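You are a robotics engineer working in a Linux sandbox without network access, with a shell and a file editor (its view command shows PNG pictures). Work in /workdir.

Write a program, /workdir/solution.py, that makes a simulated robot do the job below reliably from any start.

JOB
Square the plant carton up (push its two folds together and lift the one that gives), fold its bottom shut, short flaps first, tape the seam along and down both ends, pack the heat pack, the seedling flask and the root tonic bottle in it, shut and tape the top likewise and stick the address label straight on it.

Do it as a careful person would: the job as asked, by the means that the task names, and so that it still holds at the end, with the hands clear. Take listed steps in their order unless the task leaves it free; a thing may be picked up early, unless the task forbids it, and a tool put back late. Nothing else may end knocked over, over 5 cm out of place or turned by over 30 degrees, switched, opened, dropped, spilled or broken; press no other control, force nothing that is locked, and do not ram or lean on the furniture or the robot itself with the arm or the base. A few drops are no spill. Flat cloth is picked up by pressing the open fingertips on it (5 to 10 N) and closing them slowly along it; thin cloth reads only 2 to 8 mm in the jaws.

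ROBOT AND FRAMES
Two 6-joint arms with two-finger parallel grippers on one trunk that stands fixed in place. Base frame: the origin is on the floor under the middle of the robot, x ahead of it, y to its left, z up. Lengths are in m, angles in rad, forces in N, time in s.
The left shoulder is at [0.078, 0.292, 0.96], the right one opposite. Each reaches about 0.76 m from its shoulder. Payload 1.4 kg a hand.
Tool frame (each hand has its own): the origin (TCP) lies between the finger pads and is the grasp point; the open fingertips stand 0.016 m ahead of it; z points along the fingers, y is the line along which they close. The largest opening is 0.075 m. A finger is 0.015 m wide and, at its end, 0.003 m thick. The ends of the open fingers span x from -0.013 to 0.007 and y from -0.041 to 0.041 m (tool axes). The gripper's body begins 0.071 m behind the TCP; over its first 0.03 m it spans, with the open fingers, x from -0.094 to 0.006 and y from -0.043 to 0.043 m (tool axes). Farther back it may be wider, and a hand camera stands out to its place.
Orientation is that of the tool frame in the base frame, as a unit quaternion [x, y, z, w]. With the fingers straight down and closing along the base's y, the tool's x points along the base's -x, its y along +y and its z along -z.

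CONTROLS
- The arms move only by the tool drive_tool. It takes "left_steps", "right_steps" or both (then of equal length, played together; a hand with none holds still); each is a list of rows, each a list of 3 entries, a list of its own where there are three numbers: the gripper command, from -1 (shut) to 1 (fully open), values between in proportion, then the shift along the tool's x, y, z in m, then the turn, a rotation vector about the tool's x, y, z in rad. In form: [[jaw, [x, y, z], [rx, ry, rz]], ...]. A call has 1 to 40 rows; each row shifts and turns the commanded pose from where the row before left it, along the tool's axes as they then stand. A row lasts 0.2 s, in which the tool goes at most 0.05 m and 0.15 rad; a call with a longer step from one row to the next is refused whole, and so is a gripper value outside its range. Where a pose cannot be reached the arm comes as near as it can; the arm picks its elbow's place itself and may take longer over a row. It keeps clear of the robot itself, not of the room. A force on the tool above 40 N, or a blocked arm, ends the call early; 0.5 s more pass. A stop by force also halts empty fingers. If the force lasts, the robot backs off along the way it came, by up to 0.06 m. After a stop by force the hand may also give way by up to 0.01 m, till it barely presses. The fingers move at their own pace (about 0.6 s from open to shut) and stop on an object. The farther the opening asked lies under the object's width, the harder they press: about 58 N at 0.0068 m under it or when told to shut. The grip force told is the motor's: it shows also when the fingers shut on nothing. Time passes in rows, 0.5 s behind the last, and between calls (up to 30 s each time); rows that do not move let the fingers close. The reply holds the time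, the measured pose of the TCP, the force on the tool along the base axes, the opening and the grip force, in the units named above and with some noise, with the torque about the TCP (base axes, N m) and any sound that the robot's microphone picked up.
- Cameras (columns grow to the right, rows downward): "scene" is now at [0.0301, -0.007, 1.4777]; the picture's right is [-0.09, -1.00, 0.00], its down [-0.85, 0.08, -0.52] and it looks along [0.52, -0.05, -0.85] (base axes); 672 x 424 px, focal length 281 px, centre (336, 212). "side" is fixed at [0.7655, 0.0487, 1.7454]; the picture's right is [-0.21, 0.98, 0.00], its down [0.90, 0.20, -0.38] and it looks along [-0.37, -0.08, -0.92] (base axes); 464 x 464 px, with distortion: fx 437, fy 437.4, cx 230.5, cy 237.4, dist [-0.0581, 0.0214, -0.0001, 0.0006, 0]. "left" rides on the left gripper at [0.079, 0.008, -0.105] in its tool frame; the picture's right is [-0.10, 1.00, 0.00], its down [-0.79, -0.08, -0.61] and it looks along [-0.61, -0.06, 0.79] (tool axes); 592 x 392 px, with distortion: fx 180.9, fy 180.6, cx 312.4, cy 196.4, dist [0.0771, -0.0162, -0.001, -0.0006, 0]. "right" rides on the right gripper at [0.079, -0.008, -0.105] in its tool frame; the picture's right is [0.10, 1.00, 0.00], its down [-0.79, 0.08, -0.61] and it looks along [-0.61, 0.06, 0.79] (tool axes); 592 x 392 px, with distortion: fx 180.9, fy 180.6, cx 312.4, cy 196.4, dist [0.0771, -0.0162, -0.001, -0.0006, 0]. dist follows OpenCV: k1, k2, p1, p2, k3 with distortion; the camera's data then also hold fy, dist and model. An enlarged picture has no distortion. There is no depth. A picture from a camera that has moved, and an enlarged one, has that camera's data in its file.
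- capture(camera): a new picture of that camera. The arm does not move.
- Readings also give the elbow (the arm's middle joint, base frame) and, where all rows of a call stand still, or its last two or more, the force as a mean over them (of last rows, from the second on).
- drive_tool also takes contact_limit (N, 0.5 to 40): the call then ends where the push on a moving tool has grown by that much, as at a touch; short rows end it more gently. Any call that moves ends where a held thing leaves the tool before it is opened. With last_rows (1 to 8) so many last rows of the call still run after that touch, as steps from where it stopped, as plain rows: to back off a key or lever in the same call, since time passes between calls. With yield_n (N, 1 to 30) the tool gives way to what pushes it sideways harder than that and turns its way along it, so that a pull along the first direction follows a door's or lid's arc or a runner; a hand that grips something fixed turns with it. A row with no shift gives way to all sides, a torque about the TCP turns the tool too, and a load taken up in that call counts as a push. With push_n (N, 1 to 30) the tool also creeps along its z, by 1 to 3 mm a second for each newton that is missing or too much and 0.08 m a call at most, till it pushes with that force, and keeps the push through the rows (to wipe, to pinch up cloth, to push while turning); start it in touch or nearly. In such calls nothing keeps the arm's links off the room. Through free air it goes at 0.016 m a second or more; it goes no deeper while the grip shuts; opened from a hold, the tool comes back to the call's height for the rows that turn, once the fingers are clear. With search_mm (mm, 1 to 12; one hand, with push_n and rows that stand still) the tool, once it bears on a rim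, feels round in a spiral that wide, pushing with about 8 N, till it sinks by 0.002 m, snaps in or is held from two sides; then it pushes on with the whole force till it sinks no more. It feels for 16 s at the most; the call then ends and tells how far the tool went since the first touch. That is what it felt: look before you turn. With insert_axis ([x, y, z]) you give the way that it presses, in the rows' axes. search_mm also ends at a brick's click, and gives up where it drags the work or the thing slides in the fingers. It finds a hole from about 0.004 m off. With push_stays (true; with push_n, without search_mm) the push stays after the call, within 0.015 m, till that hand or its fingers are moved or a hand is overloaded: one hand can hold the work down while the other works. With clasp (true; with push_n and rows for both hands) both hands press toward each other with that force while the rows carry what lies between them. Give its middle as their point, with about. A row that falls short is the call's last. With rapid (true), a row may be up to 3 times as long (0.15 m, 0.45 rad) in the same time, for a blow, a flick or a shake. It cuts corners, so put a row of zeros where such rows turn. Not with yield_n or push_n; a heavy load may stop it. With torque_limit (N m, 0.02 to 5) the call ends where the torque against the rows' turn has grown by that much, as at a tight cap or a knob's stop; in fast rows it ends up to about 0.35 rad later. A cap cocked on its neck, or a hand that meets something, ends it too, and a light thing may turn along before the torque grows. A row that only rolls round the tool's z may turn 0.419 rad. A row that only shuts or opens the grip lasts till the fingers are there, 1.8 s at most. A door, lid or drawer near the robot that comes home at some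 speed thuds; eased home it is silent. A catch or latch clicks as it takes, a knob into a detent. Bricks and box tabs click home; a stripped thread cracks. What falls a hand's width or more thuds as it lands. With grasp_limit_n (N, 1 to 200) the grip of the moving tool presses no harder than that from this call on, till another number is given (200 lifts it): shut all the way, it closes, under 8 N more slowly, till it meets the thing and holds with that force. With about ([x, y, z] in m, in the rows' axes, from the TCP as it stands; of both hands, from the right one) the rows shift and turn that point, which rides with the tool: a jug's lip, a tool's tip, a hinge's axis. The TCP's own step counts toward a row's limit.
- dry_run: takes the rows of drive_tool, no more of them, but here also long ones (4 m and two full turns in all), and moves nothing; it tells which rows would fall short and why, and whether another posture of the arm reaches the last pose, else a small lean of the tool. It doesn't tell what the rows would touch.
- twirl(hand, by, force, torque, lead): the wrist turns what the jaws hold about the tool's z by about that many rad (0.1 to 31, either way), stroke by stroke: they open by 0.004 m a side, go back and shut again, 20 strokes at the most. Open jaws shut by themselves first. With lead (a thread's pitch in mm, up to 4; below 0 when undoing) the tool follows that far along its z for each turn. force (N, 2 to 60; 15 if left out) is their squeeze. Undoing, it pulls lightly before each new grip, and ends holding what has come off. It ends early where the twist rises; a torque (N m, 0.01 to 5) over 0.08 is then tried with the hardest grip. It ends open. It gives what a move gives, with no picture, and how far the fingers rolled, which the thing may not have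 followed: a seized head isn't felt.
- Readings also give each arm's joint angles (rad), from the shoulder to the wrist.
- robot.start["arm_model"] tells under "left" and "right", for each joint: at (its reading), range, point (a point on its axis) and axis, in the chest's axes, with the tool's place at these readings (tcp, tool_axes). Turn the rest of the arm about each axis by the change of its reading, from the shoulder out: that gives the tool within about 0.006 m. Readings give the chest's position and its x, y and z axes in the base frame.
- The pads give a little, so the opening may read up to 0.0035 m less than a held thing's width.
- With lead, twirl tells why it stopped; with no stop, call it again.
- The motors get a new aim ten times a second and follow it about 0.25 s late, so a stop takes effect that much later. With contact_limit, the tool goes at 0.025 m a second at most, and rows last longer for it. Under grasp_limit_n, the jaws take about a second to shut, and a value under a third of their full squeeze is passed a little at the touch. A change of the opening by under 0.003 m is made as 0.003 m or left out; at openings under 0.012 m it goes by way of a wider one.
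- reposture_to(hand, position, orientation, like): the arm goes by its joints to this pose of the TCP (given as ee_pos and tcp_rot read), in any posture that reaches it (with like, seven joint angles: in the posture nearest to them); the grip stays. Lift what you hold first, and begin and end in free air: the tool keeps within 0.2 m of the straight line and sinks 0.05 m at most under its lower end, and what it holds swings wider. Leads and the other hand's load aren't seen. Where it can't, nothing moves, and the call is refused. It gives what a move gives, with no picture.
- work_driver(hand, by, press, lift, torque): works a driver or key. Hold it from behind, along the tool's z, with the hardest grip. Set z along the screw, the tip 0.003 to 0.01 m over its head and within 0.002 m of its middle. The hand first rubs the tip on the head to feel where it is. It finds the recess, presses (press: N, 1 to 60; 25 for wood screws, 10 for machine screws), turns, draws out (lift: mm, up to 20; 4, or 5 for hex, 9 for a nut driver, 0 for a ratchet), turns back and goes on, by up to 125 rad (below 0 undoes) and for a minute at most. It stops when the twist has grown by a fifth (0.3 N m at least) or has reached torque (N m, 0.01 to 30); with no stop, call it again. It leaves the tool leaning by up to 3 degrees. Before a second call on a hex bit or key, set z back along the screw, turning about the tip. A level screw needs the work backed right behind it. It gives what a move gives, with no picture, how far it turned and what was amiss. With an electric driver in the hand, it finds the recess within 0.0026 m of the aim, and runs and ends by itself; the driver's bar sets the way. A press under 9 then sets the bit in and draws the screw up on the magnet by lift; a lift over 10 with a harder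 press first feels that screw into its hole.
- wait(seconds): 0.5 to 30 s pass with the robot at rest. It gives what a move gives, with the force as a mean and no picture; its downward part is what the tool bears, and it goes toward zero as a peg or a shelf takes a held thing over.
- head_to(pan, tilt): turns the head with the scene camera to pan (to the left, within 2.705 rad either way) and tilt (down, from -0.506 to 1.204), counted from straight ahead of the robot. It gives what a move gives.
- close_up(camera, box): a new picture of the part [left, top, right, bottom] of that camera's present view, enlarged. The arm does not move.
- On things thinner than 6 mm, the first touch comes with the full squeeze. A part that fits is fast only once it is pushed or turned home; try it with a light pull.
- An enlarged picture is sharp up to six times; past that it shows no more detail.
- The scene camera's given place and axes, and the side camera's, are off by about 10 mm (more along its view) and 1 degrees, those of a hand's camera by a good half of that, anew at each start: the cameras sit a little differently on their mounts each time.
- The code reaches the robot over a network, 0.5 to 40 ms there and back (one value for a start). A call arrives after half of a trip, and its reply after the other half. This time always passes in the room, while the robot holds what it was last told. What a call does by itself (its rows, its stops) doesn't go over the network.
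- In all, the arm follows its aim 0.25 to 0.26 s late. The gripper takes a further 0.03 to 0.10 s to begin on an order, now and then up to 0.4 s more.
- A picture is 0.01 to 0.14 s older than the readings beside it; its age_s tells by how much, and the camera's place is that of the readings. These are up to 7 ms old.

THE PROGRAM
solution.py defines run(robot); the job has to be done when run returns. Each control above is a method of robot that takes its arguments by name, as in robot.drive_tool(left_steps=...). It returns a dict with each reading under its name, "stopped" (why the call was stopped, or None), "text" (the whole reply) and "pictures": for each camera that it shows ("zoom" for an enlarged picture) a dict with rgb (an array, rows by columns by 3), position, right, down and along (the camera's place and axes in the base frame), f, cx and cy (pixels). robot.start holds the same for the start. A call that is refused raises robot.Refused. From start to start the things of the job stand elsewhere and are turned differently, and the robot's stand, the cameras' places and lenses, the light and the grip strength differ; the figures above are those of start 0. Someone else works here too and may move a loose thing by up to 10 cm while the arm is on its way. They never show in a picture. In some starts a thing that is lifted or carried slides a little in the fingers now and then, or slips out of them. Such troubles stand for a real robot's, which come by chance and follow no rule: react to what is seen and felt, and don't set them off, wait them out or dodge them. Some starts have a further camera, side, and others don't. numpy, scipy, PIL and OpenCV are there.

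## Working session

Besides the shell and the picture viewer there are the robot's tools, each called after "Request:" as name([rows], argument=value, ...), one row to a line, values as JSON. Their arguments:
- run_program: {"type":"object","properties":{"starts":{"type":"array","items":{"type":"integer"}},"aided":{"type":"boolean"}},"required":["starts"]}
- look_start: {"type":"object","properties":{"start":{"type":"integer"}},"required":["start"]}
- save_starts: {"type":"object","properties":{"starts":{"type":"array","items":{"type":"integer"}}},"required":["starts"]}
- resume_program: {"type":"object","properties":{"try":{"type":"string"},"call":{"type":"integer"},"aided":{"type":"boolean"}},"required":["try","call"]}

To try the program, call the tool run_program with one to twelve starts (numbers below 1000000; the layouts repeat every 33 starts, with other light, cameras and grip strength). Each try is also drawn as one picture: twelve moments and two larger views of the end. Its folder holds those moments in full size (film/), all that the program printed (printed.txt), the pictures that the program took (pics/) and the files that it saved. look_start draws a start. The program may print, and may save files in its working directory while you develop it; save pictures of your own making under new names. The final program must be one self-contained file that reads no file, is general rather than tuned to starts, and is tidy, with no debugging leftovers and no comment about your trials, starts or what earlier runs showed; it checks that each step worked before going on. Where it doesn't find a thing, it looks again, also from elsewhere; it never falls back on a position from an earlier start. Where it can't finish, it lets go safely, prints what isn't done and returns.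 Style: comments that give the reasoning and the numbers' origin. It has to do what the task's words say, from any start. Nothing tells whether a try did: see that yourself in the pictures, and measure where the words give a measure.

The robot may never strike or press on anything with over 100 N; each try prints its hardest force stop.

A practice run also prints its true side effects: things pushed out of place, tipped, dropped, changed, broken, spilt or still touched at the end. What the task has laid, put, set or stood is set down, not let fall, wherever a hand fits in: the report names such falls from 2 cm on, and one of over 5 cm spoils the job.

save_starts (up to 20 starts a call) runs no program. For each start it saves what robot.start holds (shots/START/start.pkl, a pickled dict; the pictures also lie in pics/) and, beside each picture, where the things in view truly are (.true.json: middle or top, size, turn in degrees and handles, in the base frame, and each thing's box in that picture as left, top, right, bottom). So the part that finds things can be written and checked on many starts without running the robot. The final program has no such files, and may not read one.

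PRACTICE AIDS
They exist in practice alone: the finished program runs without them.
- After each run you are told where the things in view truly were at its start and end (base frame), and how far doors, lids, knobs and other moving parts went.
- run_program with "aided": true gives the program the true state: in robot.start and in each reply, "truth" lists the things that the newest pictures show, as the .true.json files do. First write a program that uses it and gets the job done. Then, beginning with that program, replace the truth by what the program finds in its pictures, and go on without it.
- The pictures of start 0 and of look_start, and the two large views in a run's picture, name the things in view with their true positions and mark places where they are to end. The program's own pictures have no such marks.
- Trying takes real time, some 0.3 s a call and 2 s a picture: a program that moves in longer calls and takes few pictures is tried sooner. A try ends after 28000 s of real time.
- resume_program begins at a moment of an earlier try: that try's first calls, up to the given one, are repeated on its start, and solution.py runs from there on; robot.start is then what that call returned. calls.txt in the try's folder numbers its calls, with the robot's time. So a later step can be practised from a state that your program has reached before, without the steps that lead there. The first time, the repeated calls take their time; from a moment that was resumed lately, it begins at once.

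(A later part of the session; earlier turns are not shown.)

Request:
run_program(starts=[36,39,42,51,53,61,65,34], aided=true)

```text
start 36: the program ran to its end; ended at 981 s after 645 calls; force stops 0; side effects: none; picture: runs/092_start36/film.png
truly, at the start (base frame, m): plant carton middle [0.432, 0.06, 0.742], turned -57.0 degrees; heat pack middle [0.628, 0.202, 0.751], turned -160.0 degrees; plant carton inside top [0.39, 0.033, 0.818], turned -57.0 degrees; seedling flask middle [0.387, 0.236, 0.779], turned -88.0 degrees; root tonic bottle middle [0.644, 0.113, 0.781], turned -167.0 degrees; address label middle [0.4, -0.296, 0.815], turned -104.0 degrees; plant carton left bottom flap middle [0.337, 0.04, 0.748], turned to 0.0 degrees (shut 90.0, open 0.0); plant carton left wall middle [0.412, 0.089, 0.748], turned to 2.0 degrees (shut 90.0, open 0.0); plant carton front bottom flap middle [0.353, 0.009, 0.742], turned to 0.0 degrees (shut 90.0, open 0.0); plant carton back bottom flap middle [0.434, -0.117, 0.751], turned to 0.0 degrees (shut 90.0, open 0.0); plant carton left top flap middle [0.488, 0.138, 0.748], turned to 0.0 degrees (shut 90.0, open 0.0); plant carton front top flap middle [0.51, 0.111, 0.742], turned to 0.0 degrees (shut 90.0, open 0.0); plant carton back wall middle [0.513, -0.066, 0.751], turned to 178.0 degrees (shut 90.0, open 0.0); label feeder middle [0.425, -0.303, 0.777], turned -104.0 degrees; green tape gun middle [0.494, 0.368, 0.769], turned 0.0 degrees; plant carton back top flap middle [0.592, -0.015, 0.751], turned to 0.0 degrees (shut 90.0, open 0.0)
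truly, at the end (base frame, m): plant carton middle [0.47, 0.08, 0.853], turned -89.0 degrees; heat pack middle [0.581, 0.39, 0.751], turned -170.0 degrees; plant carton inside top [0.421, 0.003, 0.856], turned -89.0 degrees; seedling flask middle [0.339, 0.392, 0.779], turned -69.0 degrees; root tonic bottle middle [0.405, 0.39, 0.781], turned -136.0 degrees; address label middle [0.4, -0.296, 0.815], turned -104.0 degrees; green tape gun middle [0.253, 0.63, 0.769], turned -24.0 degrees; label feeder middle [0.425, -0.303, 0.777], turned -104.0 degrees; pot deck middle [0.518, -0.595, 0.754], turned -2.0 degrees; parts block middle [0.408, -0.82, 0.748], turned -90.0 degrees
truly, parts that move: plant carton left bottom flap turns from 90 (shut) to 0 (open) degrees: 0 at the start, 0 to 153.7 on the way, 90 at the end; plant carton left wall turns from 90 (shut) to 0 (open) degrees: 2 at the start, 2 to 135 on the way, 87.8 at the end; plant carton front bottom flap turns from 90 (shut) to 0 (open) degrees: 0 at the start, -0.1 to 90.4 on the way, 90.2 at the end; plant carton back bottom flap turns from 90 (shut) to 0 (open) degrees: 0 at the start, -5.5 to 90.4 on the way, 90.3 at the end; plant carton left top flap turns from 90 (shut) to 0 (open) degrees: 0 at the start, 0 to 0.9 on the way, 0.9 at the end; plant carton front top flap turns from 90 (shut) to 0 (open) degrees: 0 at the start, -2.9 to 10.7 on the way, 1.4 at the end; plant carton back wall turns from 90 (shut) to 0 (open) degrees: 178 at the start, 45 to 178 on the way, 92.2 at the end; plant carton back top flap turns from 90 (shut) to 0 (open) degrees: 0 at the start, 0 to 7.2 on the way, 1.3 at the end
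EXC <run_path>.Failed: it did not work

start 39: the program ran to its end; ended at 323 s after 264 calls; force stops 0; side effects: none; picture: runs/092_start39/film.png
truly, at the start (base frame, m): heat pack middle [0.705, 0.297, 0.751], turned -19.0 degrees; plant carton inside top [0.427, 0.206, 0.818], turned -84.0 degrees; seedling flask middle [0.449, 0.381, 0.779], turned -141.0 degrees; root tonic bottle middle [0.525, 0.404, 0.781], turned -94.0 degrees; address label middle [0.456, -0.205, 0.815], turned -92.0 degrees; plant carton back bottom flap middle [0.398, 0.052, 0.751], turned to 0.0 degrees (shut 90.0, open 0.0); plant carton left bottom flap middle [0.383, 0.237, 0.748], turned to 0.0 degrees (shut 90.0, open 0.0); plant carton back wall middle [0.491, 0.062, 0.751], turned to 178.0 degrees (shut 90.0, open 0.0); plant carton front bottom flap middle [0.383, 0.201, 0.742], turned to 0.0 degrees (shut 90.0, open 0.0); plant carton left wall middle [0.473, 0.246, 0.748], turned to 2.0 degrees (shut 90.0, open 0.0); label feeder middle [0.482, -0.206, 0.777], turned -92.0 degrees; plant carton back top flap middle [0.585, 0.071, 0.751], turned to 0.0 degrees (shut 90.0, open 0.0); plant carton left top flap middle [0.562, 0.255, 0.748], turned to 0.0 degrees (shut 90.0, open 0.0); green tape gun middle [0.542, 0.524, 0.769], turned 3.0 degrees; plant carton front top flap middle [0.57, 0.22, 0.742], turned to 0.0 degrees (shut 90.0, open 0.0)
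truly, at the end (base frame, m): plant carton middle [0.545, 0.206, 0.742], turned -103.0 degrees; heat pack middle [0.552, 0.547, 0.751], turned 28.0 degrees; plant carton inside top [0.497, 0.217, 0.818], turned -103.0 degrees; seedling flask middle [0.476, 0.49, 0.779], turned -115.0 degrees; root tonic bottle middle [0.398, 0.548, 0.781], turned -59.0 degrees; address label middle [0.456, -0.205, 0.815], turned -92.0 degrees; plant carton left bottom flap middle [0.466, 0.261, 0.748], turned to 0.4 degrees (shut 90.0, open 0.0); plant carton front bottom flap middle [0.454, 0.227, 0.742], turned to 0.0 degrees (shut 90.0, open 0.0); plant carton left wall middle [0.553, 0.24, 0.748], turned to 2.0 degrees (shut 90.0, open 0.0); plant carton left top flap middle [0.641, 0.22, 0.748], turned to 0.0 degrees (shut 90.0, open 0.0); plant carton front top flap middle [0.637, 0.185, 0.742], turned to 0.0 degrees (shut 90.0, open 0.0); plant carton back bottom flap middle [0.42, 0.081, 0.751], turned to -0.5 degrees (shut 90.0, open 0.0); plant carton back wall middle [0.512, 0.06, 0.751], turned to 178.0 degrees (shut 90.0, open 0.0); plant carton back top flap middle [0.603, 0.039, 0.751], turned to 0.0 degrees (shut 90.0, open 0.0); level float middle [0.458, -0.713, 0.789], turned -90.0 degrees; parts block middle [0.458, -0.67, 0.748], turned -90.0 degrees
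truly, parts that move: plant carton back bottom flap turns from 90 (shut) to 0 (open) degrees: 0 at the start, -1.3 to 0.5 on the way, -0.5 at the end; plant carton left bottom flap turns from 90 (shut) to 0 (open) degrees: 0 at the start, 0 to 0.4 on the way, 0.4 at the end; plant carton back wall turns from 90 (shut) to 0 (open) degrees: 178 at the start, 178 to 178 on the way, 178 at the end; plant carton front bottom flap turns from 90 (shut) to 0 (open) degrees: 0 at the start, -0.1 to 0 on the way, 0 at the end; plant carton left wall turns from 90 (shut) to 0 (open) degrees: 2 at the start, 2 to 2 on the way, 2 at the end; plant carton back top flap turns from 90 (shut) to 0 (open) degrees: 0 at the start, 0 to 0 on the way, 0 at the end; plant carton left top flap turns from 90 (shut) to 0 (open) degrees: 0 at the start, 0 to 0 on the way, 0 at the end; plant carton front top flap turns from 90 (shut) to 0 (open) degrees: 0 at the start, 0 to 0 on the way, 0 at the end
EXC <run_path>.Failed: the right arm cannot reach where it has to go

start 42: the program ran to its end; ended at 666 s after 429 calls; force stops 0; side effects: mo gun is still touched; picture: runs/092_start42/film.png
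truly, at the start (base frame, m): heat pack middle [0.669, 0.316, 0.751], turned 94.0 degrees; plant carton inside top [0.473, 0.146, 0.818], turned -100.0 degrees; seedling flask middle [0.428, 0.324, 0.779], turned -92.0 degrees; root tonic bottle middle [0.517, 0.32, 0.781], turned -118.0 degrees; address label middle [0.461, -0.188, 0.815], turned -124.0 degrees; plant carton back bottom flap middle [0.403, 0.007, 0.751], turned to 0.0 degrees (shut 90.0, open 0.0); plant carton left bottom flap middle [0.44, 0.188, 0.748], turned to 0.0 degrees (shut 90.0, open 0.0); plant carton front bottom flap middle [0.43, 0.154, 0.742], turned to 0.0 degrees (shut 90.0, open 0.0); plant carton back wall middle [0.495, -0.01, 0.751], turned to 178.0 degrees (shut 90.0, open 0.0); label feeder middle [0.482, -0.202, 0.777], turned -124.0 degrees; plant carton left wall middle [0.529, 0.172, 0.748], turned to 2.0 degrees (shut 90.0, open 0.0); plant carton back top flap middle [0.587, -0.027, 0.751], turned to 0.0 degrees (shut 90.0, open 0.0); green tape gun middle [0.52, 0.478, 0.769], turned -2.0 degrees; plant carton left top flap middle [0.617, 0.155, 0.748], turned to 0.0 degrees (shut 90.0, open 0.0); plant carton front top flap middle [0.614, 0.12, 0.742], turned to 0.0 degrees (shut 90.0, open 0.0)
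truly, at the end (base frame, m): plant carton middle [0.622, -0.033, 0.895], turned 178.0 degrees; heat pack middle [0.538, 0.454, 0.751], turned 95.0 degrees; plant carton inside top [0.621, -0.083, 0.819], turned 178.0 degrees; seedling flask middle [0.339, 0.49, 0.779], turned -54.0 degrees; root tonic bottle middle [0.422, 0.487, 0.781], turned -89.0 degrees; address label middle [0.461, -0.188, 0.815], turned -124.0 degrees; green tape gun middle [0.249, 0.724, 0.881], turned -19.0 degrees; parts block middle [0.408, -0.72, 0.748], turned -90.0 degrees; level float middle [0.408, -0.763, 0.789], turned -90.0 degrees; pot deck middle [0.518, -0.495, 0.754], turned -2.0 degrees; level tube middle [0.408, -0.812, 0.78], turned -90.0 degrees
truly, parts that move: plant carton back bottom flap turns from 90 (shut) to 0 (open) degrees: 0 at the start, -4 to 90.4 on the way, 54.8 at the end; plant carton left bottom flap turns from 90 (shut) to 0 (open) degrees: 0 at the start, 0 to 157.4 on the way, 92.9 at the end; plant carton front bottom flap turns from 90 (shut) to 0 (open) degrees: 0 at the start, -0.1 to 90.4 on the way, 53 at the end; plant carton back wall turns from 90 (shut) to 0 (open) degrees: 178 at the start, 45 to 178 on the way, 92.1 at the end; plant carton left wall turns from 90 (shut) to 0 (open) degrees: 2 at the start, 2 to 135 on the way, 87.9 at the end; plant carton back top flap turns from 90 (shut) to 0 (open) degrees: 0 at the start, 0 to 2.3 on the way, 1.1 at the end; plant carton left top flap turns from 90 (shut) to 0 (open) degrees: 0 at the start, 0 to 0 on the way, 0 at the end; plant carton front top flap turns from 90 (shut) to 0 (open) degrees: 0 at the start, -1.9 to 1.3 on the way, 0.9 at the end
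EXC <run_path>.Failed: the right arm cannot reach where it has to go

start 51: the program ran to its end; ended at 736 s after 416 calls; force stops 0; side effects: none; picture: runs/092_start51/film.png
truly, at the start (base frame, m): heat pack middle [0.587, 0.308, 0.751], turned -7.0 degrees; plant carton inside top [0.426, 0.137, 0.818], turned -100.0 degrees; seedling flask middle [0.386, 0.306, 0.779], turned 151.0 degrees; root tonic bottle middle [0.68, 0.108, 0.781], turned -26.0 degrees; address label middle [0.424, -0.217, 0.815], turned -93.0 degrees; plant carton left bottom flap middle [0.392, 0.179, 0.748], turned to 0.0 degrees (shut 90.0, open 0.0); plant carton back bottom flap middle [0.355, -0.002, 0.751], turned to 0.0 degrees (shut 90.0, open 0.0); plant carton front bottom flap middle [0.382, 0.146, 0.742], turned to 0.0 degrees (shut 90.0, open 0.0); plant carton left wall middle [0.481, 0.163, 0.748], turned to 2.0 degrees (shut 90.0, open 0.0); plant carton back wall middle [0.447, -0.019, 0.751], turned to 178.0 degrees (shut 90.0, open 0.0); label feeder middle [0.45, -0.219, 0.777], turned -93.0 degrees; plant carton left top flap middle [0.569, 0.147, 0.748], turned to 0.0 degrees (shut 90.0, open 0.0); green tape gun middle [0.499, 0.428, 0.769], turned -2.0 degrees; plant carton back top flap middle [0.539, -0.036, 0.751], turned to 0.0 degrees (shut 90.0, open 0.0); plant carton front top flap middle [0.567, 0.111, 0.742], turned to 0.0 degrees (shut 90.0, open 0.0)
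truly, at the end (base frame, m): plant carton middle [0.574, 0.2, 0.742], turned -104.0 degrees; heat pack middle [0.556, 0.44, 0.751], turned 18.0 degrees; plant carton inside top [0.525, 0.212, 0.818], turned -104.0 degrees; seedling flask middle [0.34, 0.444, 0.779], turned 178.0 degrees; root tonic bottle middle [0.446, 0.442, 0.781], turned 14.0 degrees; address label middle [0.424, -0.217, 0.815], turned -93.0 degrees; green tape gun middle [0.257, 0.678, 0.769], turned -19.0 degrees; pot deck middle [0.518, -0.545, 0.754], turned -2.0 degrees; parts block middle [0.408, -0.77, 0.748], turned -90.0 degrees; level float middle [0.408, -0.813, 0.789], turned -90.0 degrees; plant carton left bottom flap middle [0.51, 0.315, 0.817], turned to 1.2 degrees (shut 90.0, open 0.0); level tube middle [0.408, -0.862, 0.78], turned -90.0 degrees; plant carton back bottom flap middle [0.475, 0.194, 0.891], turned to 1.6 degrees (shut 90.0, open 0.0); label feeder middle [0.45, -0.219, 0.777], turned -93.0 degrees
truly, parts that move: plant carton left bottom flap turns from 90 (shut) to 0 (open) degrees: 0 at the start, 0 to 2 on the way, 1.2 at the end; plant carton back bottom flap turns from 90 (shut) to 0 (open) degrees: 0 at the start, -2.9 to 2.9 on the way, 1.6 at the end; plant carton front bottom flap turns from 90 (shut) to 0 (open) degrees: 0 at the start, -0.1 to 4.3 on the way, -0 at the end; plant carton left wall turns from 90 (shut) to 0 (open) degrees: 2 at the start, 2 to 130.7 on the way, 78.5 at the end; plant carton back wall turns from 90 (shut) to 0 (open) degrees: 178 at the start, 49.3 to 178 on the way, 101.5 at the end; plant carton left top flap turns from 90 (shut) to 0 (open) degrees: 0 at the start, 0 to 0 on the way, 0 at the end; plant carton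 back top flap turns from 90 (shut) to 0 (open) degrees: 0 at the start, 0 to 0 on the way, 0 at the end; plant carton front top flap turns from 90 (shut) to 0 (open) degrees: 0 at the start, 0 to 0.3 on the way, 0.2 at the end
EXC <run_path>.Failed: the carton does not stay square

start 53: the program ran to its end; ended at 659 s after 422 calls; force stops 0; side effects: mo gun is still touched; picture: runs/092_start53/film.png
truly, at the start (base frame, m): plant carton middle [0.391, 0.063, 0.742], turned -90.0 degrees; heat pack middle [0.524, 0.239, 0.751], turned 78.0 degrees; plant carton inside top [0.342, 0.063, 0.818], turned -90.0 degrees; seedling flask middle [0.342, 0.248, 0.779], turned -91.0 degrees; root tonic bottle middle [0.406, 0.241, 0.781], turned -82.0 degrees; address label middle [0.468, -0.282, 0.815], turned -112.0 degrees; plant carton back bottom flap middle [0.297, -0.087, 0.751], turned to 0.0 degrees (shut 90.0, open 0.0); plant carton back wall middle [0.391, -0.087, 0.751], turned to 178.0 degrees (shut 90.0, open 0.0); plant carton front bottom flap middle [0.297, 0.063, 0.742], turned to 0.0 degrees (shut 90.0, open 0.0); plant carton left bottom flap middle [0.301, 0.098, 0.748], turned to 0.0 degrees (shut 90.0, open 0.0); plant carton left wall middle [0.391, 0.098, 0.748], turned to 2.0 degrees (shut 90.0, open 0.0); plant carton left top flap middle [0.481, 0.098, 0.748], turned to 0.0 degrees (shut 90.0, open 0.0); plant carton back top flap middle [0.485, -0.087, 0.751], turned to 0.0 degrees (shut 90.0, open 0.0); green tape gun middle [0.475, 0.378, 0.769], turned 1.0 degrees; plant carton front top flap middle [0.485, 0.063, 0.742], turned to 0.0 degrees (shut 90.0, open 0.0); label feeder middle [0.492, -0.292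, 0.777], turned -112.0 degrees
truly, at the end (base frame, m): plant carton middle [0.485, 0.119, 0.895], turned -171.0 degrees; heat pack middle [0.54, 0.343, 0.751], turned 4.0 degrees; seedling flask middle [0.328, 0.386, 0.779], turned -73.0 degrees; root tonic bottle middle [0.41, 0.385, 0.781], turned -73.0 degrees; address label middle [0.468, -0.282, 0.815], turned -112.0 degrees; green tape gun middle [0.197, 0.612, 0.887], turned -15.0 degrees; pot deck middle [0.468, -0.595, 0.754], turned -2.0 degrees; parts block middle [0.358, -0.82, 0.748], turned -90.0 degrees; level float middle [0.358, -0.863, 0.789], turned -90.0 degrees; label feeder middle [0.492, -0.292, 0.777], turned -112.0 degrees
truly, parts that move: plant carton back bottom flap turns from 90 (shut) to 0 (open) degrees: 0 at the start, -3.4 to 70.9 on the way, 35.6 at the end; plant carton back wall turns from 90 (shut) to 0 (open) degrees: 178 at the start, 45 to 178 on the way, 92.6 at the end; plant carton front bottom flap turns from 90 (shut) to 0 (open) degrees: 0 at the start, -1.5 to 48.6 on the way, 20.2 at the end; plant carton left bottom flap turns from 90 (shut) to 0 (open) degrees: 0 at the start, 0 to 154.2 on the way, 90.4 at the end; plant carton left wall turns from 90 (shut) to 0 (open) degrees: 2 at the start, 2 to 135 on the way, 87.4 at the end; plant carton left top flap turns from 90 (shut) to 0 (open) degrees: 0 at the start, 0 to 0 on the way, 0 at the end; plant carton back top flap turns from 90 (shut) to 0 (open) degrees: 0 at the start, -5.6 to 2.9 on the way, 2.9 at the end; plant carton front top flap turns from 90 (shut) to 0 (open) degrees: 0 at the start, -2.2 to 1.5 on the way, 1.5 at the end
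EXC <run_path>.Failed: the right arm cannot reach where it has to go

start 61: the program ran to its end; ended at 357 s after 290 calls; force stops 0; side effects: none; picture: runs/092_start61/film.png
truly, at the start (base frame, m): heat pack middle [0.716, 0.251, 0.751], turned 86.0 degrees; plant carton inside top [0.488, 0.125, 0.818], turned -108.0 degrees; seedling flask middle [0.419, 0.301, 0.779], turned -144.0 degrees; root tonic bottle middle [0.516, 0.322, 0.781], turned -29.0 degrees; address label middle [0.459, -0.263, 0.815], turned -113.0 degrees; plant carton back bottom flap middle [0.4, -0.005, 0.751], turned to 0.0 degrees (shut 90.0, open 0.0); plant carton left bottom flap middle [0.46, 0.17, 0.748], turned to 0.0 degrees (shut 90.0, open 0.0); plant carton back wall middle [0.49, -0.033, 0.751], turned to 178.0 degrees (shut 90.0, open 0.0); plant carton front bottom flap middle [0.446, 0.138, 0.742], turned to 0.0 degrees (shut 90.0, open 0.0); plant carton left wall middle [0.546, 0.143, 0.748], turned to 2.0 degrees (shut 90.0, open 0.0); label feeder middle [0.483, -0.273, 0.777], turned -113.0 degrees; plant carton back top flap middle [0.579, -0.062, 0.751], turned to 0.0 degrees (shut 90.0, open 0.0); green tape gun middle [0.558, 0.435, 0.769], turned 3.0 degrees; plant carton left top flap middle [0.632, 0.116, 0.748], turned to 0.0 degrees (shut 90.0, open 0.0); plant carton front top flap middle [0.625, 0.081, 0.742], turned to 0.0 degrees (shut 90.0, open 0.0)
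truly, at the end (base frame, m): heat pack middle [0.651, 0.249, 0.765], turned 78.0 degrees; plant carton inside top [0.488, 0.125, 0.818], turned -108.0 degrees; seedling flask middle [0.466, 0.439, 0.779], turned -128.0 degrees; root tonic bottle middle [0.385, 0.439, 0.781], turned -8.0 degrees; address label middle [0.459, -0.263, 0.815], turned -113.0 degrees; green tape gun middle [0.291, 0.677, 0.769], turned -27.0 degrees; parts block middle [0.458, -0.77, 0.748], turned -90.0 degrees; level float middle [0.458, -0.813, 0.789], turned -90.0 degrees; pot deck middle [0.568, -0.545, 0.754], turned -2.0 degrees; label feeder middle [0.483, -0.273, 0.777], turned -113.0 degrees; level tube middle [0.458, -0.862, 0.78], turned -90.0 degrees
truly, parts that move: plant carton back bottom flap turns from 90 (shut) to 0 (open) degrees: 0 at the start, 0 to 0 on the way, 0 at the end; plant carton left bottom flap turns from 90 (shut) to 0 (open) degrees: 0 at the start, 0 to 0 on the way, 0 at the end; plant carton back wall turns from 90 (shut) to 0 (open) degrees: 178 at the start, 178 to 178 on the way, 178 at the end; plant carton front bottom flap turns from 90 (shut) to 0 (open) degrees: 0 at the start, 0 to 0 on the way, 0 at the end; plant carton left wall turns from 90 (shut) to 0 (open) degrees: 2 at the start, 2 to 2 on the way, 2 at the end; plant carton back top flap turns from 90 (shut) to 0 (open) degrees: 0 at the start, 0 to 0 on the way, 0 at the end; plant carton left top flap turns from 90 (shut) to 0 (open) degrees: 0 at the start, 0 to 0 on the way, 0 at the end; plant carton front top flap turns from 90 (shut) to 0 (open) degrees: 0 at the start, 0 to 0 on the way, 0 at the end
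EXC <run_path>.Failed: the heat pack is not to be seen

start 65: the program ran to its end; ended at 1386 s after 1097 calls; force stops 2, the hardest at 40 N; side effects: none; picture: runs/092_start65/film.png
truly, at the start (base frame, m): heat pack middle [0.694, -0.018, 0.751], turned 107.0 degrees; plant carton inside top [0.484, 0.151, 0.818], turned -103.0 degrees; seedling flask middle [0.425, 0.32, 0.779], turned 136.0 degrees; root tonic bottle middle [0.654, 0.334, 0.781], turned -152.0 degrees; address label middle [0.651, -0.184, 0.815], turned -118.0 degrees; plant carton left bottom flap middle [0.452, 0.194, 0.748], turned to 0.0 degrees (shut 90.0, open 0.0); plant carton front bottom flap middle [0.44, 0.16, 0.742], turned to 0.0 degrees (shut 90.0, open 0.0); plant carton left wall middle [0.54, 0.174, 0.748], turned to 2.0 degrees (shut 90.0, open 0.0); plant carton back bottom flap middle [0.408, 0.014, 0.751], turned to 0.0 degrees (shut 90.0, open 0.0); pot deck middle [0.568, -0.495, 0.754], turned -2.0 degrees; green tape gun middle [0.597, 0.441, 0.769], turned 1.0 degrees; plant carton left top flap middle [0.627, 0.154, 0.748], turned to 0.0 degrees (shut 90.0, open 0.0); plant carton right bottom flap middle [0.404, -0.021, 0.744], turned to -0.0 degrees (shut 90.0, open 0.0); plant carton back wall middle [0.499, -0.006, 0.751], turned to 178.0 degrees (shut 90.0, open 0.0); plant carton front top flap middle [0.624, 0.119, 0.742], turned to 0.0 degrees (shut 90.0, open 0.0); parts block middle [0.458, -0.72, 0.748], turned -90.0 degrees
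truly, at the end (base frame, m): plant carton middle [0.407, -0.005, 0.871], turned -88.0 degrees; heat pack middle [0.589, 0.464, 0.751], turned -165.0 degrees; plant carton inside top [0.483, -0.003, 0.921], turned -88.0 degrees; seedling flask middle [0.466, 0.483, 0.779], turned 164.0 degrees; root tonic bottle middle [0.39, 0.482, 0.781], turned -123.0 degrees; address label middle [0.651, -0.184, 0.815], turned -118.0 degrees; green tape gun middle [0.287, 0.723, 0.769], turned -24.0 degrees; parts block middle [0.458, -0.72, 0.748], turned -90.0 degrees; level float middle [0.458, -0.763, 0.789], turned -90.0 degrees; level tube middle [0.458, -0.812, 0.78], turned -90.0 degrees; pot deck middle [0.568, -0.495, 0.754], turned -2.0 degrees
truly, parts that move: plant carton left bottom flap turns from 90 (shut) to 0 (open) degrees: 0 at the start, 0 to 157.3 on the way, 92.6 at the end; plant carton front bottom flap turns from 90 (shut) to 0 (open) degrees: 0 at the start, -0.1 to 2.4 on the way, 0 at the end; plant carton left wall turns from 90 (shut) to 0 (open) degrees: 2 at the start, 2 to 135 on the way, 88.7 at the end; plant carton back bottom flap turns from 90 (shut) to 0 (open) degrees: 0 at the start, -1.1 to 1 on the way, 0.7 at the end; plant carton left top flap turns from 90 (shut) to 0 (open) degrees: 0 at the start, 0 to 0 on the way, 0 at the end; plant carton right bottom flap turns from 90 (shut) to 0 (open) degrees: -0 at the start, -0.4 to 155.1 on the way, 92.9 at the end; plant carton back wall turns from 90 (shut) to 0 (open) degrees: 178 at the start, 45 to 178 on the way, 91.3 at the end; plant carton front top flap turns from 90 (shut) to 0 (open) degrees: 0 at the start, -0.4 to 0.4 on the way, 0.4 at the end
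EXC <run_path>.Failed: the right arm cannot reach where it has to go

start 34: the program ran to its end; ended at 953 s after 627 calls; force stops 0; side effects: none; picture: runs/092_start34/film.png
truly, at the start (base frame, m): plant carton middle [0.481, 0.037, 0.742], turned -90.0 degrees; heat pack middle [0.637, 0.208, 0.751], turned 98.0 degrees; plant carton inside top [0.431, 0.036, 0.818], turned -90.0 degrees; seedling flask middle [0.437, 0.204, 0.779], turned -13.0 degrees; root tonic bottle middle [0.519, 0.197, 0.781], turned 172.0 degrees; address label middle [0.457, -0.308, 0.815], turned -123.0 degrees; plant carton back bottom flap middle [0.388, -0.114, 0.751], turned to 0.0 degrees (shut 90.0, open 0.0); plant carton left bottom flap middle [0.391, 0.071, 0.748], turned to 0.0 degrees (shut 90.0, open 0.0); plant carton back wall middle [0.481, -0.113, 0.751], turned to 178.0 degrees (shut 90.0, open 0.0); plant carton front bottom flap middle [0.387, 0.036, 0.742], turned to 0.0 degrees (shut 90.0, open 0.0); plant carton left wall middle [0.481, 0.072, 0.748], turned to 2.0 degrees (shut 90.0, open 0.0); label feeder middle [0.479, -0.322, 0.777], turned -123.0 degrees; green tape gun middle [0.507, 0.379, 0.769], turned 2.0 degrees; plant carton back top flap middle [0.575, -0.113, 0.751], turned to 0.0 degrees (shut 90.0, open 0.0); plant carton left top flap middle [0.57, 0.072, 0.748], turned to 0.0 degrees (shut 90.0, open 0.0); plant carton front top flap middle [0.575, 0.037, 0.742], turned to 0.0 degrees (shut 90.0, open 0.0)
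truly, at the end (base frame, m): plant carton middle [0.544, 0.079, 0.797], turned -4.0 degrees; heat pack middle [0.564, 0.393, 0.751], turned -174.0 degrees; plant carton inside top [0.539, 0.002, 0.748], turned -4.0 degrees; seedling flask middle [0.344, 0.396, 0.779], turned 8.0 degrees; root tonic bottle middle [0.464, 0.394, 0.781], turned -168.0 degrees; address label middle [0.457, -0.308, 0.815], turned -123.0 degrees; green tape gun middle [0.256, 0.627, 0.769], turned -21.0 degrees; pot deck middle [0.518, -0.595, 0.754], turned -2.0 degrees; label feeder middle [0.479, -0.322, 0.777], turned -123.0 degrees; parts block middle [0.408, -0.82, 0.748], turned -90.0 degrees
truly, parts that move: plant carton back bottom flap turns from 90 (shut) to 0 (open) degrees: 0 at the start, -1.5 to 90.4 on the way, 90.2 at the end; plant carton left bottom flap turns from 90 (shut) to 0 (open) degrees: 0 at the start, 0 to 154.2 on the way, 89.9 at the end; plant carton back wall turns from 90 (shut) to 0 (open) degrees: 178 at the start, 45 to 178 on the way, 92.3 at the end; plant carton front bottom flap turns from 90 (shut) to 0 (open) degrees: 0 at the start, -0.7 to 90.4 on the way, 90.2 at the end; plant carton left wall turns from 90 (shut) to 0 (open) degrees: 2 at the start, 2 to 135 on the way, 87.7 at the end; plant carton back top flap turns from 90 (shut) to 0 (open) degrees: 0 at the start, 0 to 6.5 on the way, 1.3 at the end; plant carton left top flap turns from 90 (shut) to 0 (open) degrees: 0 at the start, 0 to 1.4 on the way, 1.4 at the end; plant carton front top flap turns from 90 (shut) to 0 (open) degrees: 0 at the start, -1.8 to 9.5 on the way, 1.5 at the end
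EXC <run_path>.Failed: it did not work
```

```bash
cd /workdir; ./lg 92 34 . 400 170 | grep -v "steer\|\] see " | sed -n '/===== 4/,$p' | cut -c1-170 | tail -60
```

```text
CKPT 8 436
===== 8 tip it on end cpu 60
[436] carry 0 5 0.015
[439] carton False [0.4513 0.0125 0.871 ] 89.27851205519121 [42068] fill 0.991 off 0.0044
[453] carton False [0.4856 0.0006 0.871 ] 89.27851205519121 [33295, 33606] fill 0.950 off 0.2342
[454] carton True [0.4863 0.0006 0.871 ] 89.27851205519121 [17498, 17835] fill 0.948 off 0.2349
[458] MISHAP it did not work
   T  [0.505, 0.081, 0.854] -93.0 92 {}
   I heat pack [0.564, 0.393, 0.751] y-174 t0; flask [0.344, 0.396, 0.779] y8 t0; bottle [0.464, 0.394, 0.781] y-168 t0; label [0.457, -0.308, 0.815] y-123 t0; gun [0.163
[460] carton False [0.4856 0.0012 0.871 ] 89.27851205519121 [41931] fill 0.951 off 0.0012
[464] carry 0 3 0.015
[467] carton False [0.4856 0.0025 0.871 ] 89.27851205519121 [41811] fill 0.952 off 0.0018
[479] carton False [0.5394 0.0025 0.871 ] 89.27851205519121 [34472, 37114] fill 0.943 off 0.2877
[480] carton True [0.5394 0.0031 0.871 ] 89.27851205519121 [17982, 19381] fill 0.932 off 0.2890
[484] MISHAP it did not work
   T  [0.543, 0.078, 0.797] -4.0 90 {}
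   I heat pack [0.564, 0.393, 0.751] y-174 t0; flask [0.344, 0.396, 0.779] y8 t0; bottle [0.464, 0.394, 0.781] y-168 t0; label [0.457, -0.308, 0.815] y-123 t0; gun [0.163
[486] carton False [0.5388 0.0025 0.871 ] 89.27851205519121 [38926] fill 0.943 off 0.0018
[490] carry 0 0 0.015
[493] carton False [0.5388 0.0025 0.871 ] 89.27851205519121 [39771] fill 0.958 off 0.0000
[507] carton False [ 0.3669 -0.0025  0.871 ] 89.27851205519121 [27669, 29949] fill 0.931 off 0.3005
[508] carton True [ 0.3694 -0.      0.871 ] 89.27851205519121 [17014, 18277] fill 0.923 off 0.2980
[512] MISHAP it did not work
   T  [0.372, 0.076, 0.797] -2.0 90 {}
   I heat pack [0.564, 0.393, 0.751] y-174 t0; flask [0.344, 0.396, 0.779] y8 t0; bottle [0.464, 0.394, 0.781] y-168 t0; label [0.457, -0.308, 0.815] y-123 t0; gun [0.163
[514] carton False [ 0.3688 -0.0006  0.871 ] 89.27851205519121 [38710] fill 0.931 off 0.0006
[518] carry 11 11 -0.016591873154237935
[521] carton False [ 0.3688 -0.      0.871 ] 89.27851205519121 [39852] fill 0.945 off 0.0012
[537] carton False [ 0.4938 -0.0031  0.871 ] 89.27851205519121 [23885, 24425] fill 0.981 off 0.2445
[538] carton True [ 0.4944 -0.0025  0.871 ] 89.27851205519121 [12411, 12845] fill 0.976 off 0.2448
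[542] MISHAP it did not work
   T  [0.435, 0.068, 0.853] -85.0 88 {}
   I heat pack [0.564, 0.393, 0.751] y-174 t0; flask [0.344, 0.396, 0.779] y8 t0; bottle [0.464, 0.394, 0.781] y-168 t0; label [0.457, -0.308, 0.815] y-123 t0; gun [0.163
[544] carton False [ 0.4956 -0.0038  0.871 ] 89.27851205519121 [51029] fill 0.988 off 0.0024
[548] carry 0 0 0.015
[551] carton False [ 0.4956 -0.0038  0.871 ] 89.27851205519121 [51592] fill 0.992 off 0.0012
[566] carton False [0.4931 0.0012 0.871 ] 89.27851205519121 [41598, 44296] fill 0.968 off 0.2417
[567] carton True [0.4937 0.0012 0.871 ] 89.27851205519121 [22140, 23615] fill 0.960 off 0.2424
[571] MISHAP it did not work
   T  [0.5, 0.079, 0.871] 178.0 90 {}
   I heat pack [0.564, 0.393, 0.751] y-174 t0; flask [0.344, 0.396, 0.779] y8 t0; bottle [0.464, 0.394, 0.781] y-168 t0; label [0.457, -0.308, 0.815] y-123 t0; gun [0.163
[573] carton False [0.4931 0.0012 0.871 ] 89.27851205519121 [44274] fill 0.967 off 0.0006
[577] carry 0 3 0.015
[580] carton False [0.4925 0.0012 0.871 ] 89.27851205519121 [44687] fill 0.975 off 0.0006
[593] carton False [0.4887 0.0012 0.871 ] 89.27851205519121 [38915, 39218] fill 0.940 off 0.2335
[594] carton True [ 0.4887 -0.      0.871 ] 89.27851205519121 [20688, 21078] fill 0.942 off 0.2346
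[598] MISHAP it did not work
   T  [0.506, 0.081, 0.854] -90.0 92 {}
   I heat pack [0.564, 0.393, 0.751] y-174 t0; flask [0.344, 0.396, 0.779] y8 t0; bottle [0.464, 0.394, 0.781] y-168 t0; label [0.457, -0.308, 0.815] y-123 t0; gun [0.163
[600] carton False [ 0.4887 -0.      0.871 ] 89.27851205519121 [41941] fill 0.944 off 0.0006
[604] carry 0 0 0.015
[607] carton False [0.4881 0.0006 0.871 ] 89.27851205519121 [41323] fill 0.942 off 0.0012
[620] carton False [0.5387 0.0031 0.871 ] 89.27851205519121 [34194, 36792] fill 0.940 off 0.2884
[621] carton True [0.54   0.0019 0.871 ] 89.27851205519121 [17903, 19306] fill 0.929 off 0.2909
[625] MISHAP it did not work
   T  [0.544, 0.079, 0.797] -4.0 90 {}
   I heat pack [0.564, 0.393, 0.751] y-174 t0; flask [0.344, 0.396, 0.779] y8 t0; bottle [0.464, 0.394, 0.781] y-168 t0; label [0.457, -0.308, 0.815] y-123 t0; gun [0.163
   T  [0.544, 0.079, 0.797] -4.0 90 {}
   I heat pack [0.564, 0.393, 0.751] y-174 t0; flask [0.344, 0.396, 0.779] y8 t0; bottle [0.464, 0.394, 0.781] y-168 t0; label [0.457, -0.308, 0.815] y-123 t0; gun [0.163
<run_path>.Failed: it did not work
```

```bash
cd /workdir && ./lg 92 39 . 400 190 | grep -v "\] see " | sed -n '/===== 2/,$p' | cut -c1-190 | head -50; ls runs/092_start39/*.png
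```

```text
===== 2 square the carton up cpu 26
[208] flat [0.4823 0.1359 0.1078] [0.505  0.1259 0.05  ]
[211] carton False [0.4836 0.1353 0.7461] 2.0 [55137] fill 0.996 off 0.0012
[220] flat [0.5023 0.1259 0.0346] [0.505  0.1259 0.05  ]
[223] carton False [0.4986 0.1259 0.7461] 2.0 [47685] fill 0.922 off 0.0056
[239] entered [-0.1144  0.0116  0.0093] slid [ 0.0085 -0.0025  0.0003]
[240] pinned [-0.1211  0.0098  0.0004]
[243] carton False [0.5136 0.1197 0.7461] 2.0 [35512] fill 0.939 off 0.0452
[244] carton True [0.5098 0.1197 0.7461] 2.0 [15717] fill 0.939 off 0.0455
[259] carton False [0.53   0.1331 0.7437] 0.18531251290483625 [54583] fill 0.962 off 0.1092
[260] carton True [0.5304 0.1327 0.7437] -0.17278610905191427 [26776] fill 0.962 off 0.1097
[262] flat [ 0.5274  0.1334 -0.2204] [0.5099 0.1284 0.05  ]
   T  [0.545, 0.206, 0.742] -103.0 0 {'Kb': -0.5, 'Kt': 0.0, 'bw': 178.0, 'Fb': 0.0, 'Ft': 0.0, 'Lb': 0.4, 'Lt': 0.0, 'lw': 2.0}
   I heat pack [0.552, 0.547, 0.751] y28 t0; flask [0.476, 0.49, 0.779] y-115 t0; bottle [0.398, 0.548, 0.781] y-59 t0; label [0.456, -0.205, 0.815] y-92 t0;
<run_path>.Failed: the right arm cannot reach where it has to go
runs/092_start39/film.png
runs/092_start39/s_098_step1.png
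runs/092_start39/s_206_step2.png
runs/092_start39/s_264_step2.png
```

```bash
cd /workdir && ./lg 92 51 . 400 190 | grep -v "\] see \|^   I" | sed -n '/===== 2/,$p' | cut -c1-150 | head -60
```

```text
===== 2 square the carton up cpu 29
[209] flat [ 0.4476  0.0543 -0.1896] [0.505  0.1268 0.05  ]
[212] carton False [0.4507 0.0543 0.7461] 2.0 [37005] fill 0.996 off 0.0041
[221] flat [ 0.5004  0.1191 -0.0483] [0.505  0.1266 0.05  ]
[224] carton False [0.5036 0.1179 0.7461] 2.0 [46116] fill 0.997 off 0.0031
[233] flat [ 0.5005  0.1192 -0.0475] [0.505  0.1267 0.05  ]
[236] carton False [0.5036 0.118  0.7461] 2.0 [45833] fill 0.997 off 0.0031
[244] carton False [0.5031 0.1193 0.7461] 2.0 [79222] fill 0.945 off 0.0194
[247] carton False [0.4931 0.1199 0.7461] 2.0 [42930] fill 0.950 off 0.0138
[265] entered [-0.1015 -0.009   0.0155] slid [ 0.0131 -0.0002  0.0009]
[266] pinned [-0.1067 -0.014   0.004 ]
[269] carton False [0.5156 0.1124 0.7461] 2.0 [29376] fill 0.971 off 0.0648
[270] carton True [0.5119 0.1143 0.7461] 2.0 [13467] fill 0.964 off 0.0653
[287] carton False [0.5249 0.1116 0.7437] -0.17278610905192066 [51295] fill 0.950 off 0.1097
[288] carton True [0.5251 0.1126 0.7437] -0.17278610905192066 [24660] fill 0.945 off 0.1097
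[290] flat [ 0.5222  0.1117 -0.2943] [0.5147 0.1267 0.05  ]
[293] carton False [0.5253 0.1111 0.7461] 2.0 [31963] fill 0.995 off 0.0031
[302] flat [ 0.5146  0.1306 -0.0102] [0.5146 0.1281 0.05  ]
[305] carton False [0.5078 0.1306 0.7461] 2.0 [43235] fill 0.943 off 0.0087
[323] entered [-0.1139  0.0103  0.0087] slid [ 0.0099 -0.0046  0.0002]
[324] pinned [-0.1198  0.0037 -0.0055]
[327] carton False [0.5228 0.1219 0.7461] 2.0 [33410] fill 0.977 off 0.0471
[328] carton True [0.5209 0.1225 0.7461] 2.0 [15079] fill 0.976 off 0.0463
[341] carton False [0.5394 0.1468 0.7984] 47.09623198924099 [49047] fill 0.943 off 0.0219
[341] overbend 137.0 1 8 -0.035880382638480146
[355] carton False [0.5474 0.1883 0.8129] 67.79259473778534 [39050] fill 0.940 off 0.0475
[356] carton True [0.5456 0.1869 0.8133] 68.50879198169886 [21004] fill 0.937 off 0.0468
[356] overbend 137.0 1 8 -0.0523944847773887
[370] carton False [0.561  0.1837 0.8168] 77.81935615257474 [40263] fill 0.947 off 0.0654
[371] carton True [0.5616 0.1835 0.8166] 77.10315890866121 [21709] fill 0.949 off 0.0664
[371] overbend 137.0 1 8 -0.05366101772509582
[385] carton False [0.5606 0.1821 0.8162] 75.67076442083416 [38789] fill 0.946 off 0.0456
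[386] carton True [0.56   0.1826 0.8162] 75.67076442083416 [20685] fill 0.945 off 0.0451
[386] overbend 137.0 1 8 -0.0531390138176728
[400] carton False [0.5624 0.1904 0.8179] 82.47463823801267 [41085] fill 0.949 off 0.0296
[400] overbend 137.0 1 8 -0.05294234774320908
[414] carton False [0.5598 0.1835 0.8164] 76.38696166474769 [38905] fill 0.946 off 0.0434
[415] carton True [0.5613 0.183  0.8164] 76.38696166474769 [20804] fill 0.947 off 0.0432
   T  [0.574, 0.2, 0.742] -104.0 0 {'Kb': 1.6, 'Lb': 1.2}
<run_path>.Failed: the carton does not stay square
```

```bash
cd /workdir && for r in "87 36" "87 37" "92 36" "92 42" "92 53" "92 65" "92 34"; do echo == $r; ./lg $r . 900 190 | sed -n '/===== 2/,/===== 3/p' | grep -v "\] see \|^   I\|CKPT\|=====" | sed -n '/entered/,$p' | sed 's/\[[0-9]*\] //; s/fill//' | cut -c1-110; done
```

```text
== 87 36
entered [-0.1128  0.0073  0.0084] slid [0.005  0.0019 0.0004]
pinned [-0.1185  0.0069 -0.0008]
carton False [0.5164 0.049  0.7461] 2.0  0.904 off 0.0144
carton False [0.5195 0.0736 0.7991] 47.812429233154525  0.938 off 0.0091
overbend 137.0 0 8 0.0034999999999999476
carton False [0.5157 0.1253 0.8185] 90.71090654301827  0.924 off 0.0069
carton False [0.5157 0.1253 0.8185] 90.71090654301827  0.923 off 0.0007
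   T  [0.504, 0.129, 0.742] -85.0 0 {'Lb': 0.3, 'lw': 90.9}
== 87 37
entered [-0.1114  0.0007  0.0104] slid [ 0.0026  0.0015 -0.    ]
pinned [-0.1182 -0.0024 -0.0011]
carton False [ 0.5135 -0.0086  0.7461] 2.0  0.965 off 0.0112
carton False [0.5147 0.015  0.7981] 46.73813336728423  0.961 off 0.0031
overbend 137.0 0 4 0.0034999999999999476
carton False [0.5111 0.0684 0.8185] 90.71090654301827  0.952 off 0.0062
carton False [0.5117 0.0684 0.8185] 90.71090654301827  0.953 off 0.0012
   T  [0.511, 0.068, 0.742] -85.0 0 {'Lb': 0.0}
== 92 36
entered [-0.1107  0.0124  0.0082] slid [ 0.0077  0.0007 -0.0002]
pinned [-0.1161  0.0126 -0.0013]
carton False [0.523  0.0485 0.7461] 2.0 [35989]  0.905 off 0.0088
carton False [0.5226 0.0727 0.7988] 47.45433061119776 [57016]  0.938 off 0.0100
overbend 137.0 0 8 0.0034999999999999476
carton False [0.5174 0.1252 0.8185] 90.71090654301827 [47923]  0.924 off 0.0071
carton False [0.5174 0.1252 0.8185] 90.71090654301827 [47731]  0.924 off 0.0000
   T  [0.508, 0.13, 0.742] -84.0 0 {'Lb': 0.3, 'lw': 90.8}
== 92 42
entered [-0.1116  0.0051  0.0091] slid [ 0.0106 -0.0002 -0.0001]
pinned [-0.1182  0.0047 -0.0017]
carton False [0.521  0.1463 0.7461] 2.0 [30483]  0.951 off 0.0131
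carton False [0.5257 0.1707 0.7997] 48.52862647706805 [54446]  0.944 off 0.0073
overbend 137.0 0 8 -0.04327751687906667
carton False [0.5235 0.2141 0.8141] 70.29928509148269 [44947]  0.938 off 0.0436
carton True [0.5245 0.2147 0.8136] 69.22498922561239 [23489]  0.936 off 0.0436
overbend 137.0 0 8 -0.0616906896350089
carton False [0.5237 0.226  0.8185] 89.99470929910474 [49098]  0.946 off 0.0253
carton False [0.5237 0.226  0.8185] 89.99470929910474 [47685]  0.945 off 0.0000
   T  [0.529, 0.224, 0.742] -88.0 0 {'Kb': -0.4, 'bw': 88.1, 'Lb': 1.3, 'lw': 91.9}
== 92 53
entered [-0.1135  0.0117  0.007 ] slid [ 0.0072  0.0009 -0.0005]
pinned [-0.1194  0.0112 -0.0031]
carton False [0.5079 0.0416 0.7461] 2.0 [37736]  0.927 off 0.0190
carton False [0.5187 0.0697 0.8009] 49.96102096489511 [53268]  0.938 off 0.0126
overbend 137.0 0 4 0.0034999999999999476
carton False [0.5223 0.1264 0.8144] 71.01548233539621 [40973]  0.925 off 0.0350
overbend 137.0 0 8 0.0034999999999999476
carton False [0.5203 0.1261 0.8172] 79.25175064040181 [41284]  0.918 off 0.0487
carton True [0.5195 0.118  0.8184] 87.84611756736415 [22837]  0.912 off 0.0457
carton False [0.5195 0.1173 0.8184] 87.84611756736415 [41394]  0.915 off 0.0006
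   T  [0.521, 0.125, 0.742] -92.0 0 {'Lb': 0.3}
== 92 65
entered [-0.1132  0.017   0.0089] slid [ 0.0114 -0.0002  0.0007]
pinned [-0.1188  0.0163 -0.0022]
carton False [0.5267 0.0834 0.7461] 2.0 [35432]  0.933 off 0.0444
carton True [0.5261 0.0834 0.7461] 2.0 [15784]  0.931 off 0.0438
carton False [0.5349 0.1049 0.7938] 42.082851281846295 [54533]  0.945 off 0.0082
overbend 137.0 1 8 0.0034999999999999476
carton False [0.5473 0.1622 0.8185] 89.27851205519121 [48075]  0.953 off 0.0096
carton False [0.5473 0.1622 0.8185] 89.27851205519121 [48423]  0.953 off 0.0015
   T  [0.549, 0.156, 0.742] -100.0 0 {'Kb': 0.7, 'Lb': 0.3}
== 92 34
entered [-0.1141  0.0148  0.0086] slid [ 0.009  -0.0016  0.0006]
pinned [-0.1201  0.0142 -0.0019]
carton False [0.5152 0.0124 0.7461] 2.0 [48840]  0.928 off 0.0407
carton True [0.5145 0.0136 0.7461] 2.0 [21622]  0.925 off 0.0401
carton False [0.5225 0.0391 0.7978] 46.380034745327464 [62086]  0.949 off 0.0050
overbend 137.0 1 0 0.0034999999999999476
carton False [0.5298 0.092  0.8185] 89.27851205519121 [48854]  0.954 off 0.0108
carton False [0.5291 0.092  0.8185] 89.27851205519121 [49780]  0.953 off 0.0006
   T  [0.533, 0.091, 0.742] -97.0 0 {'Lb': 0.3}
```

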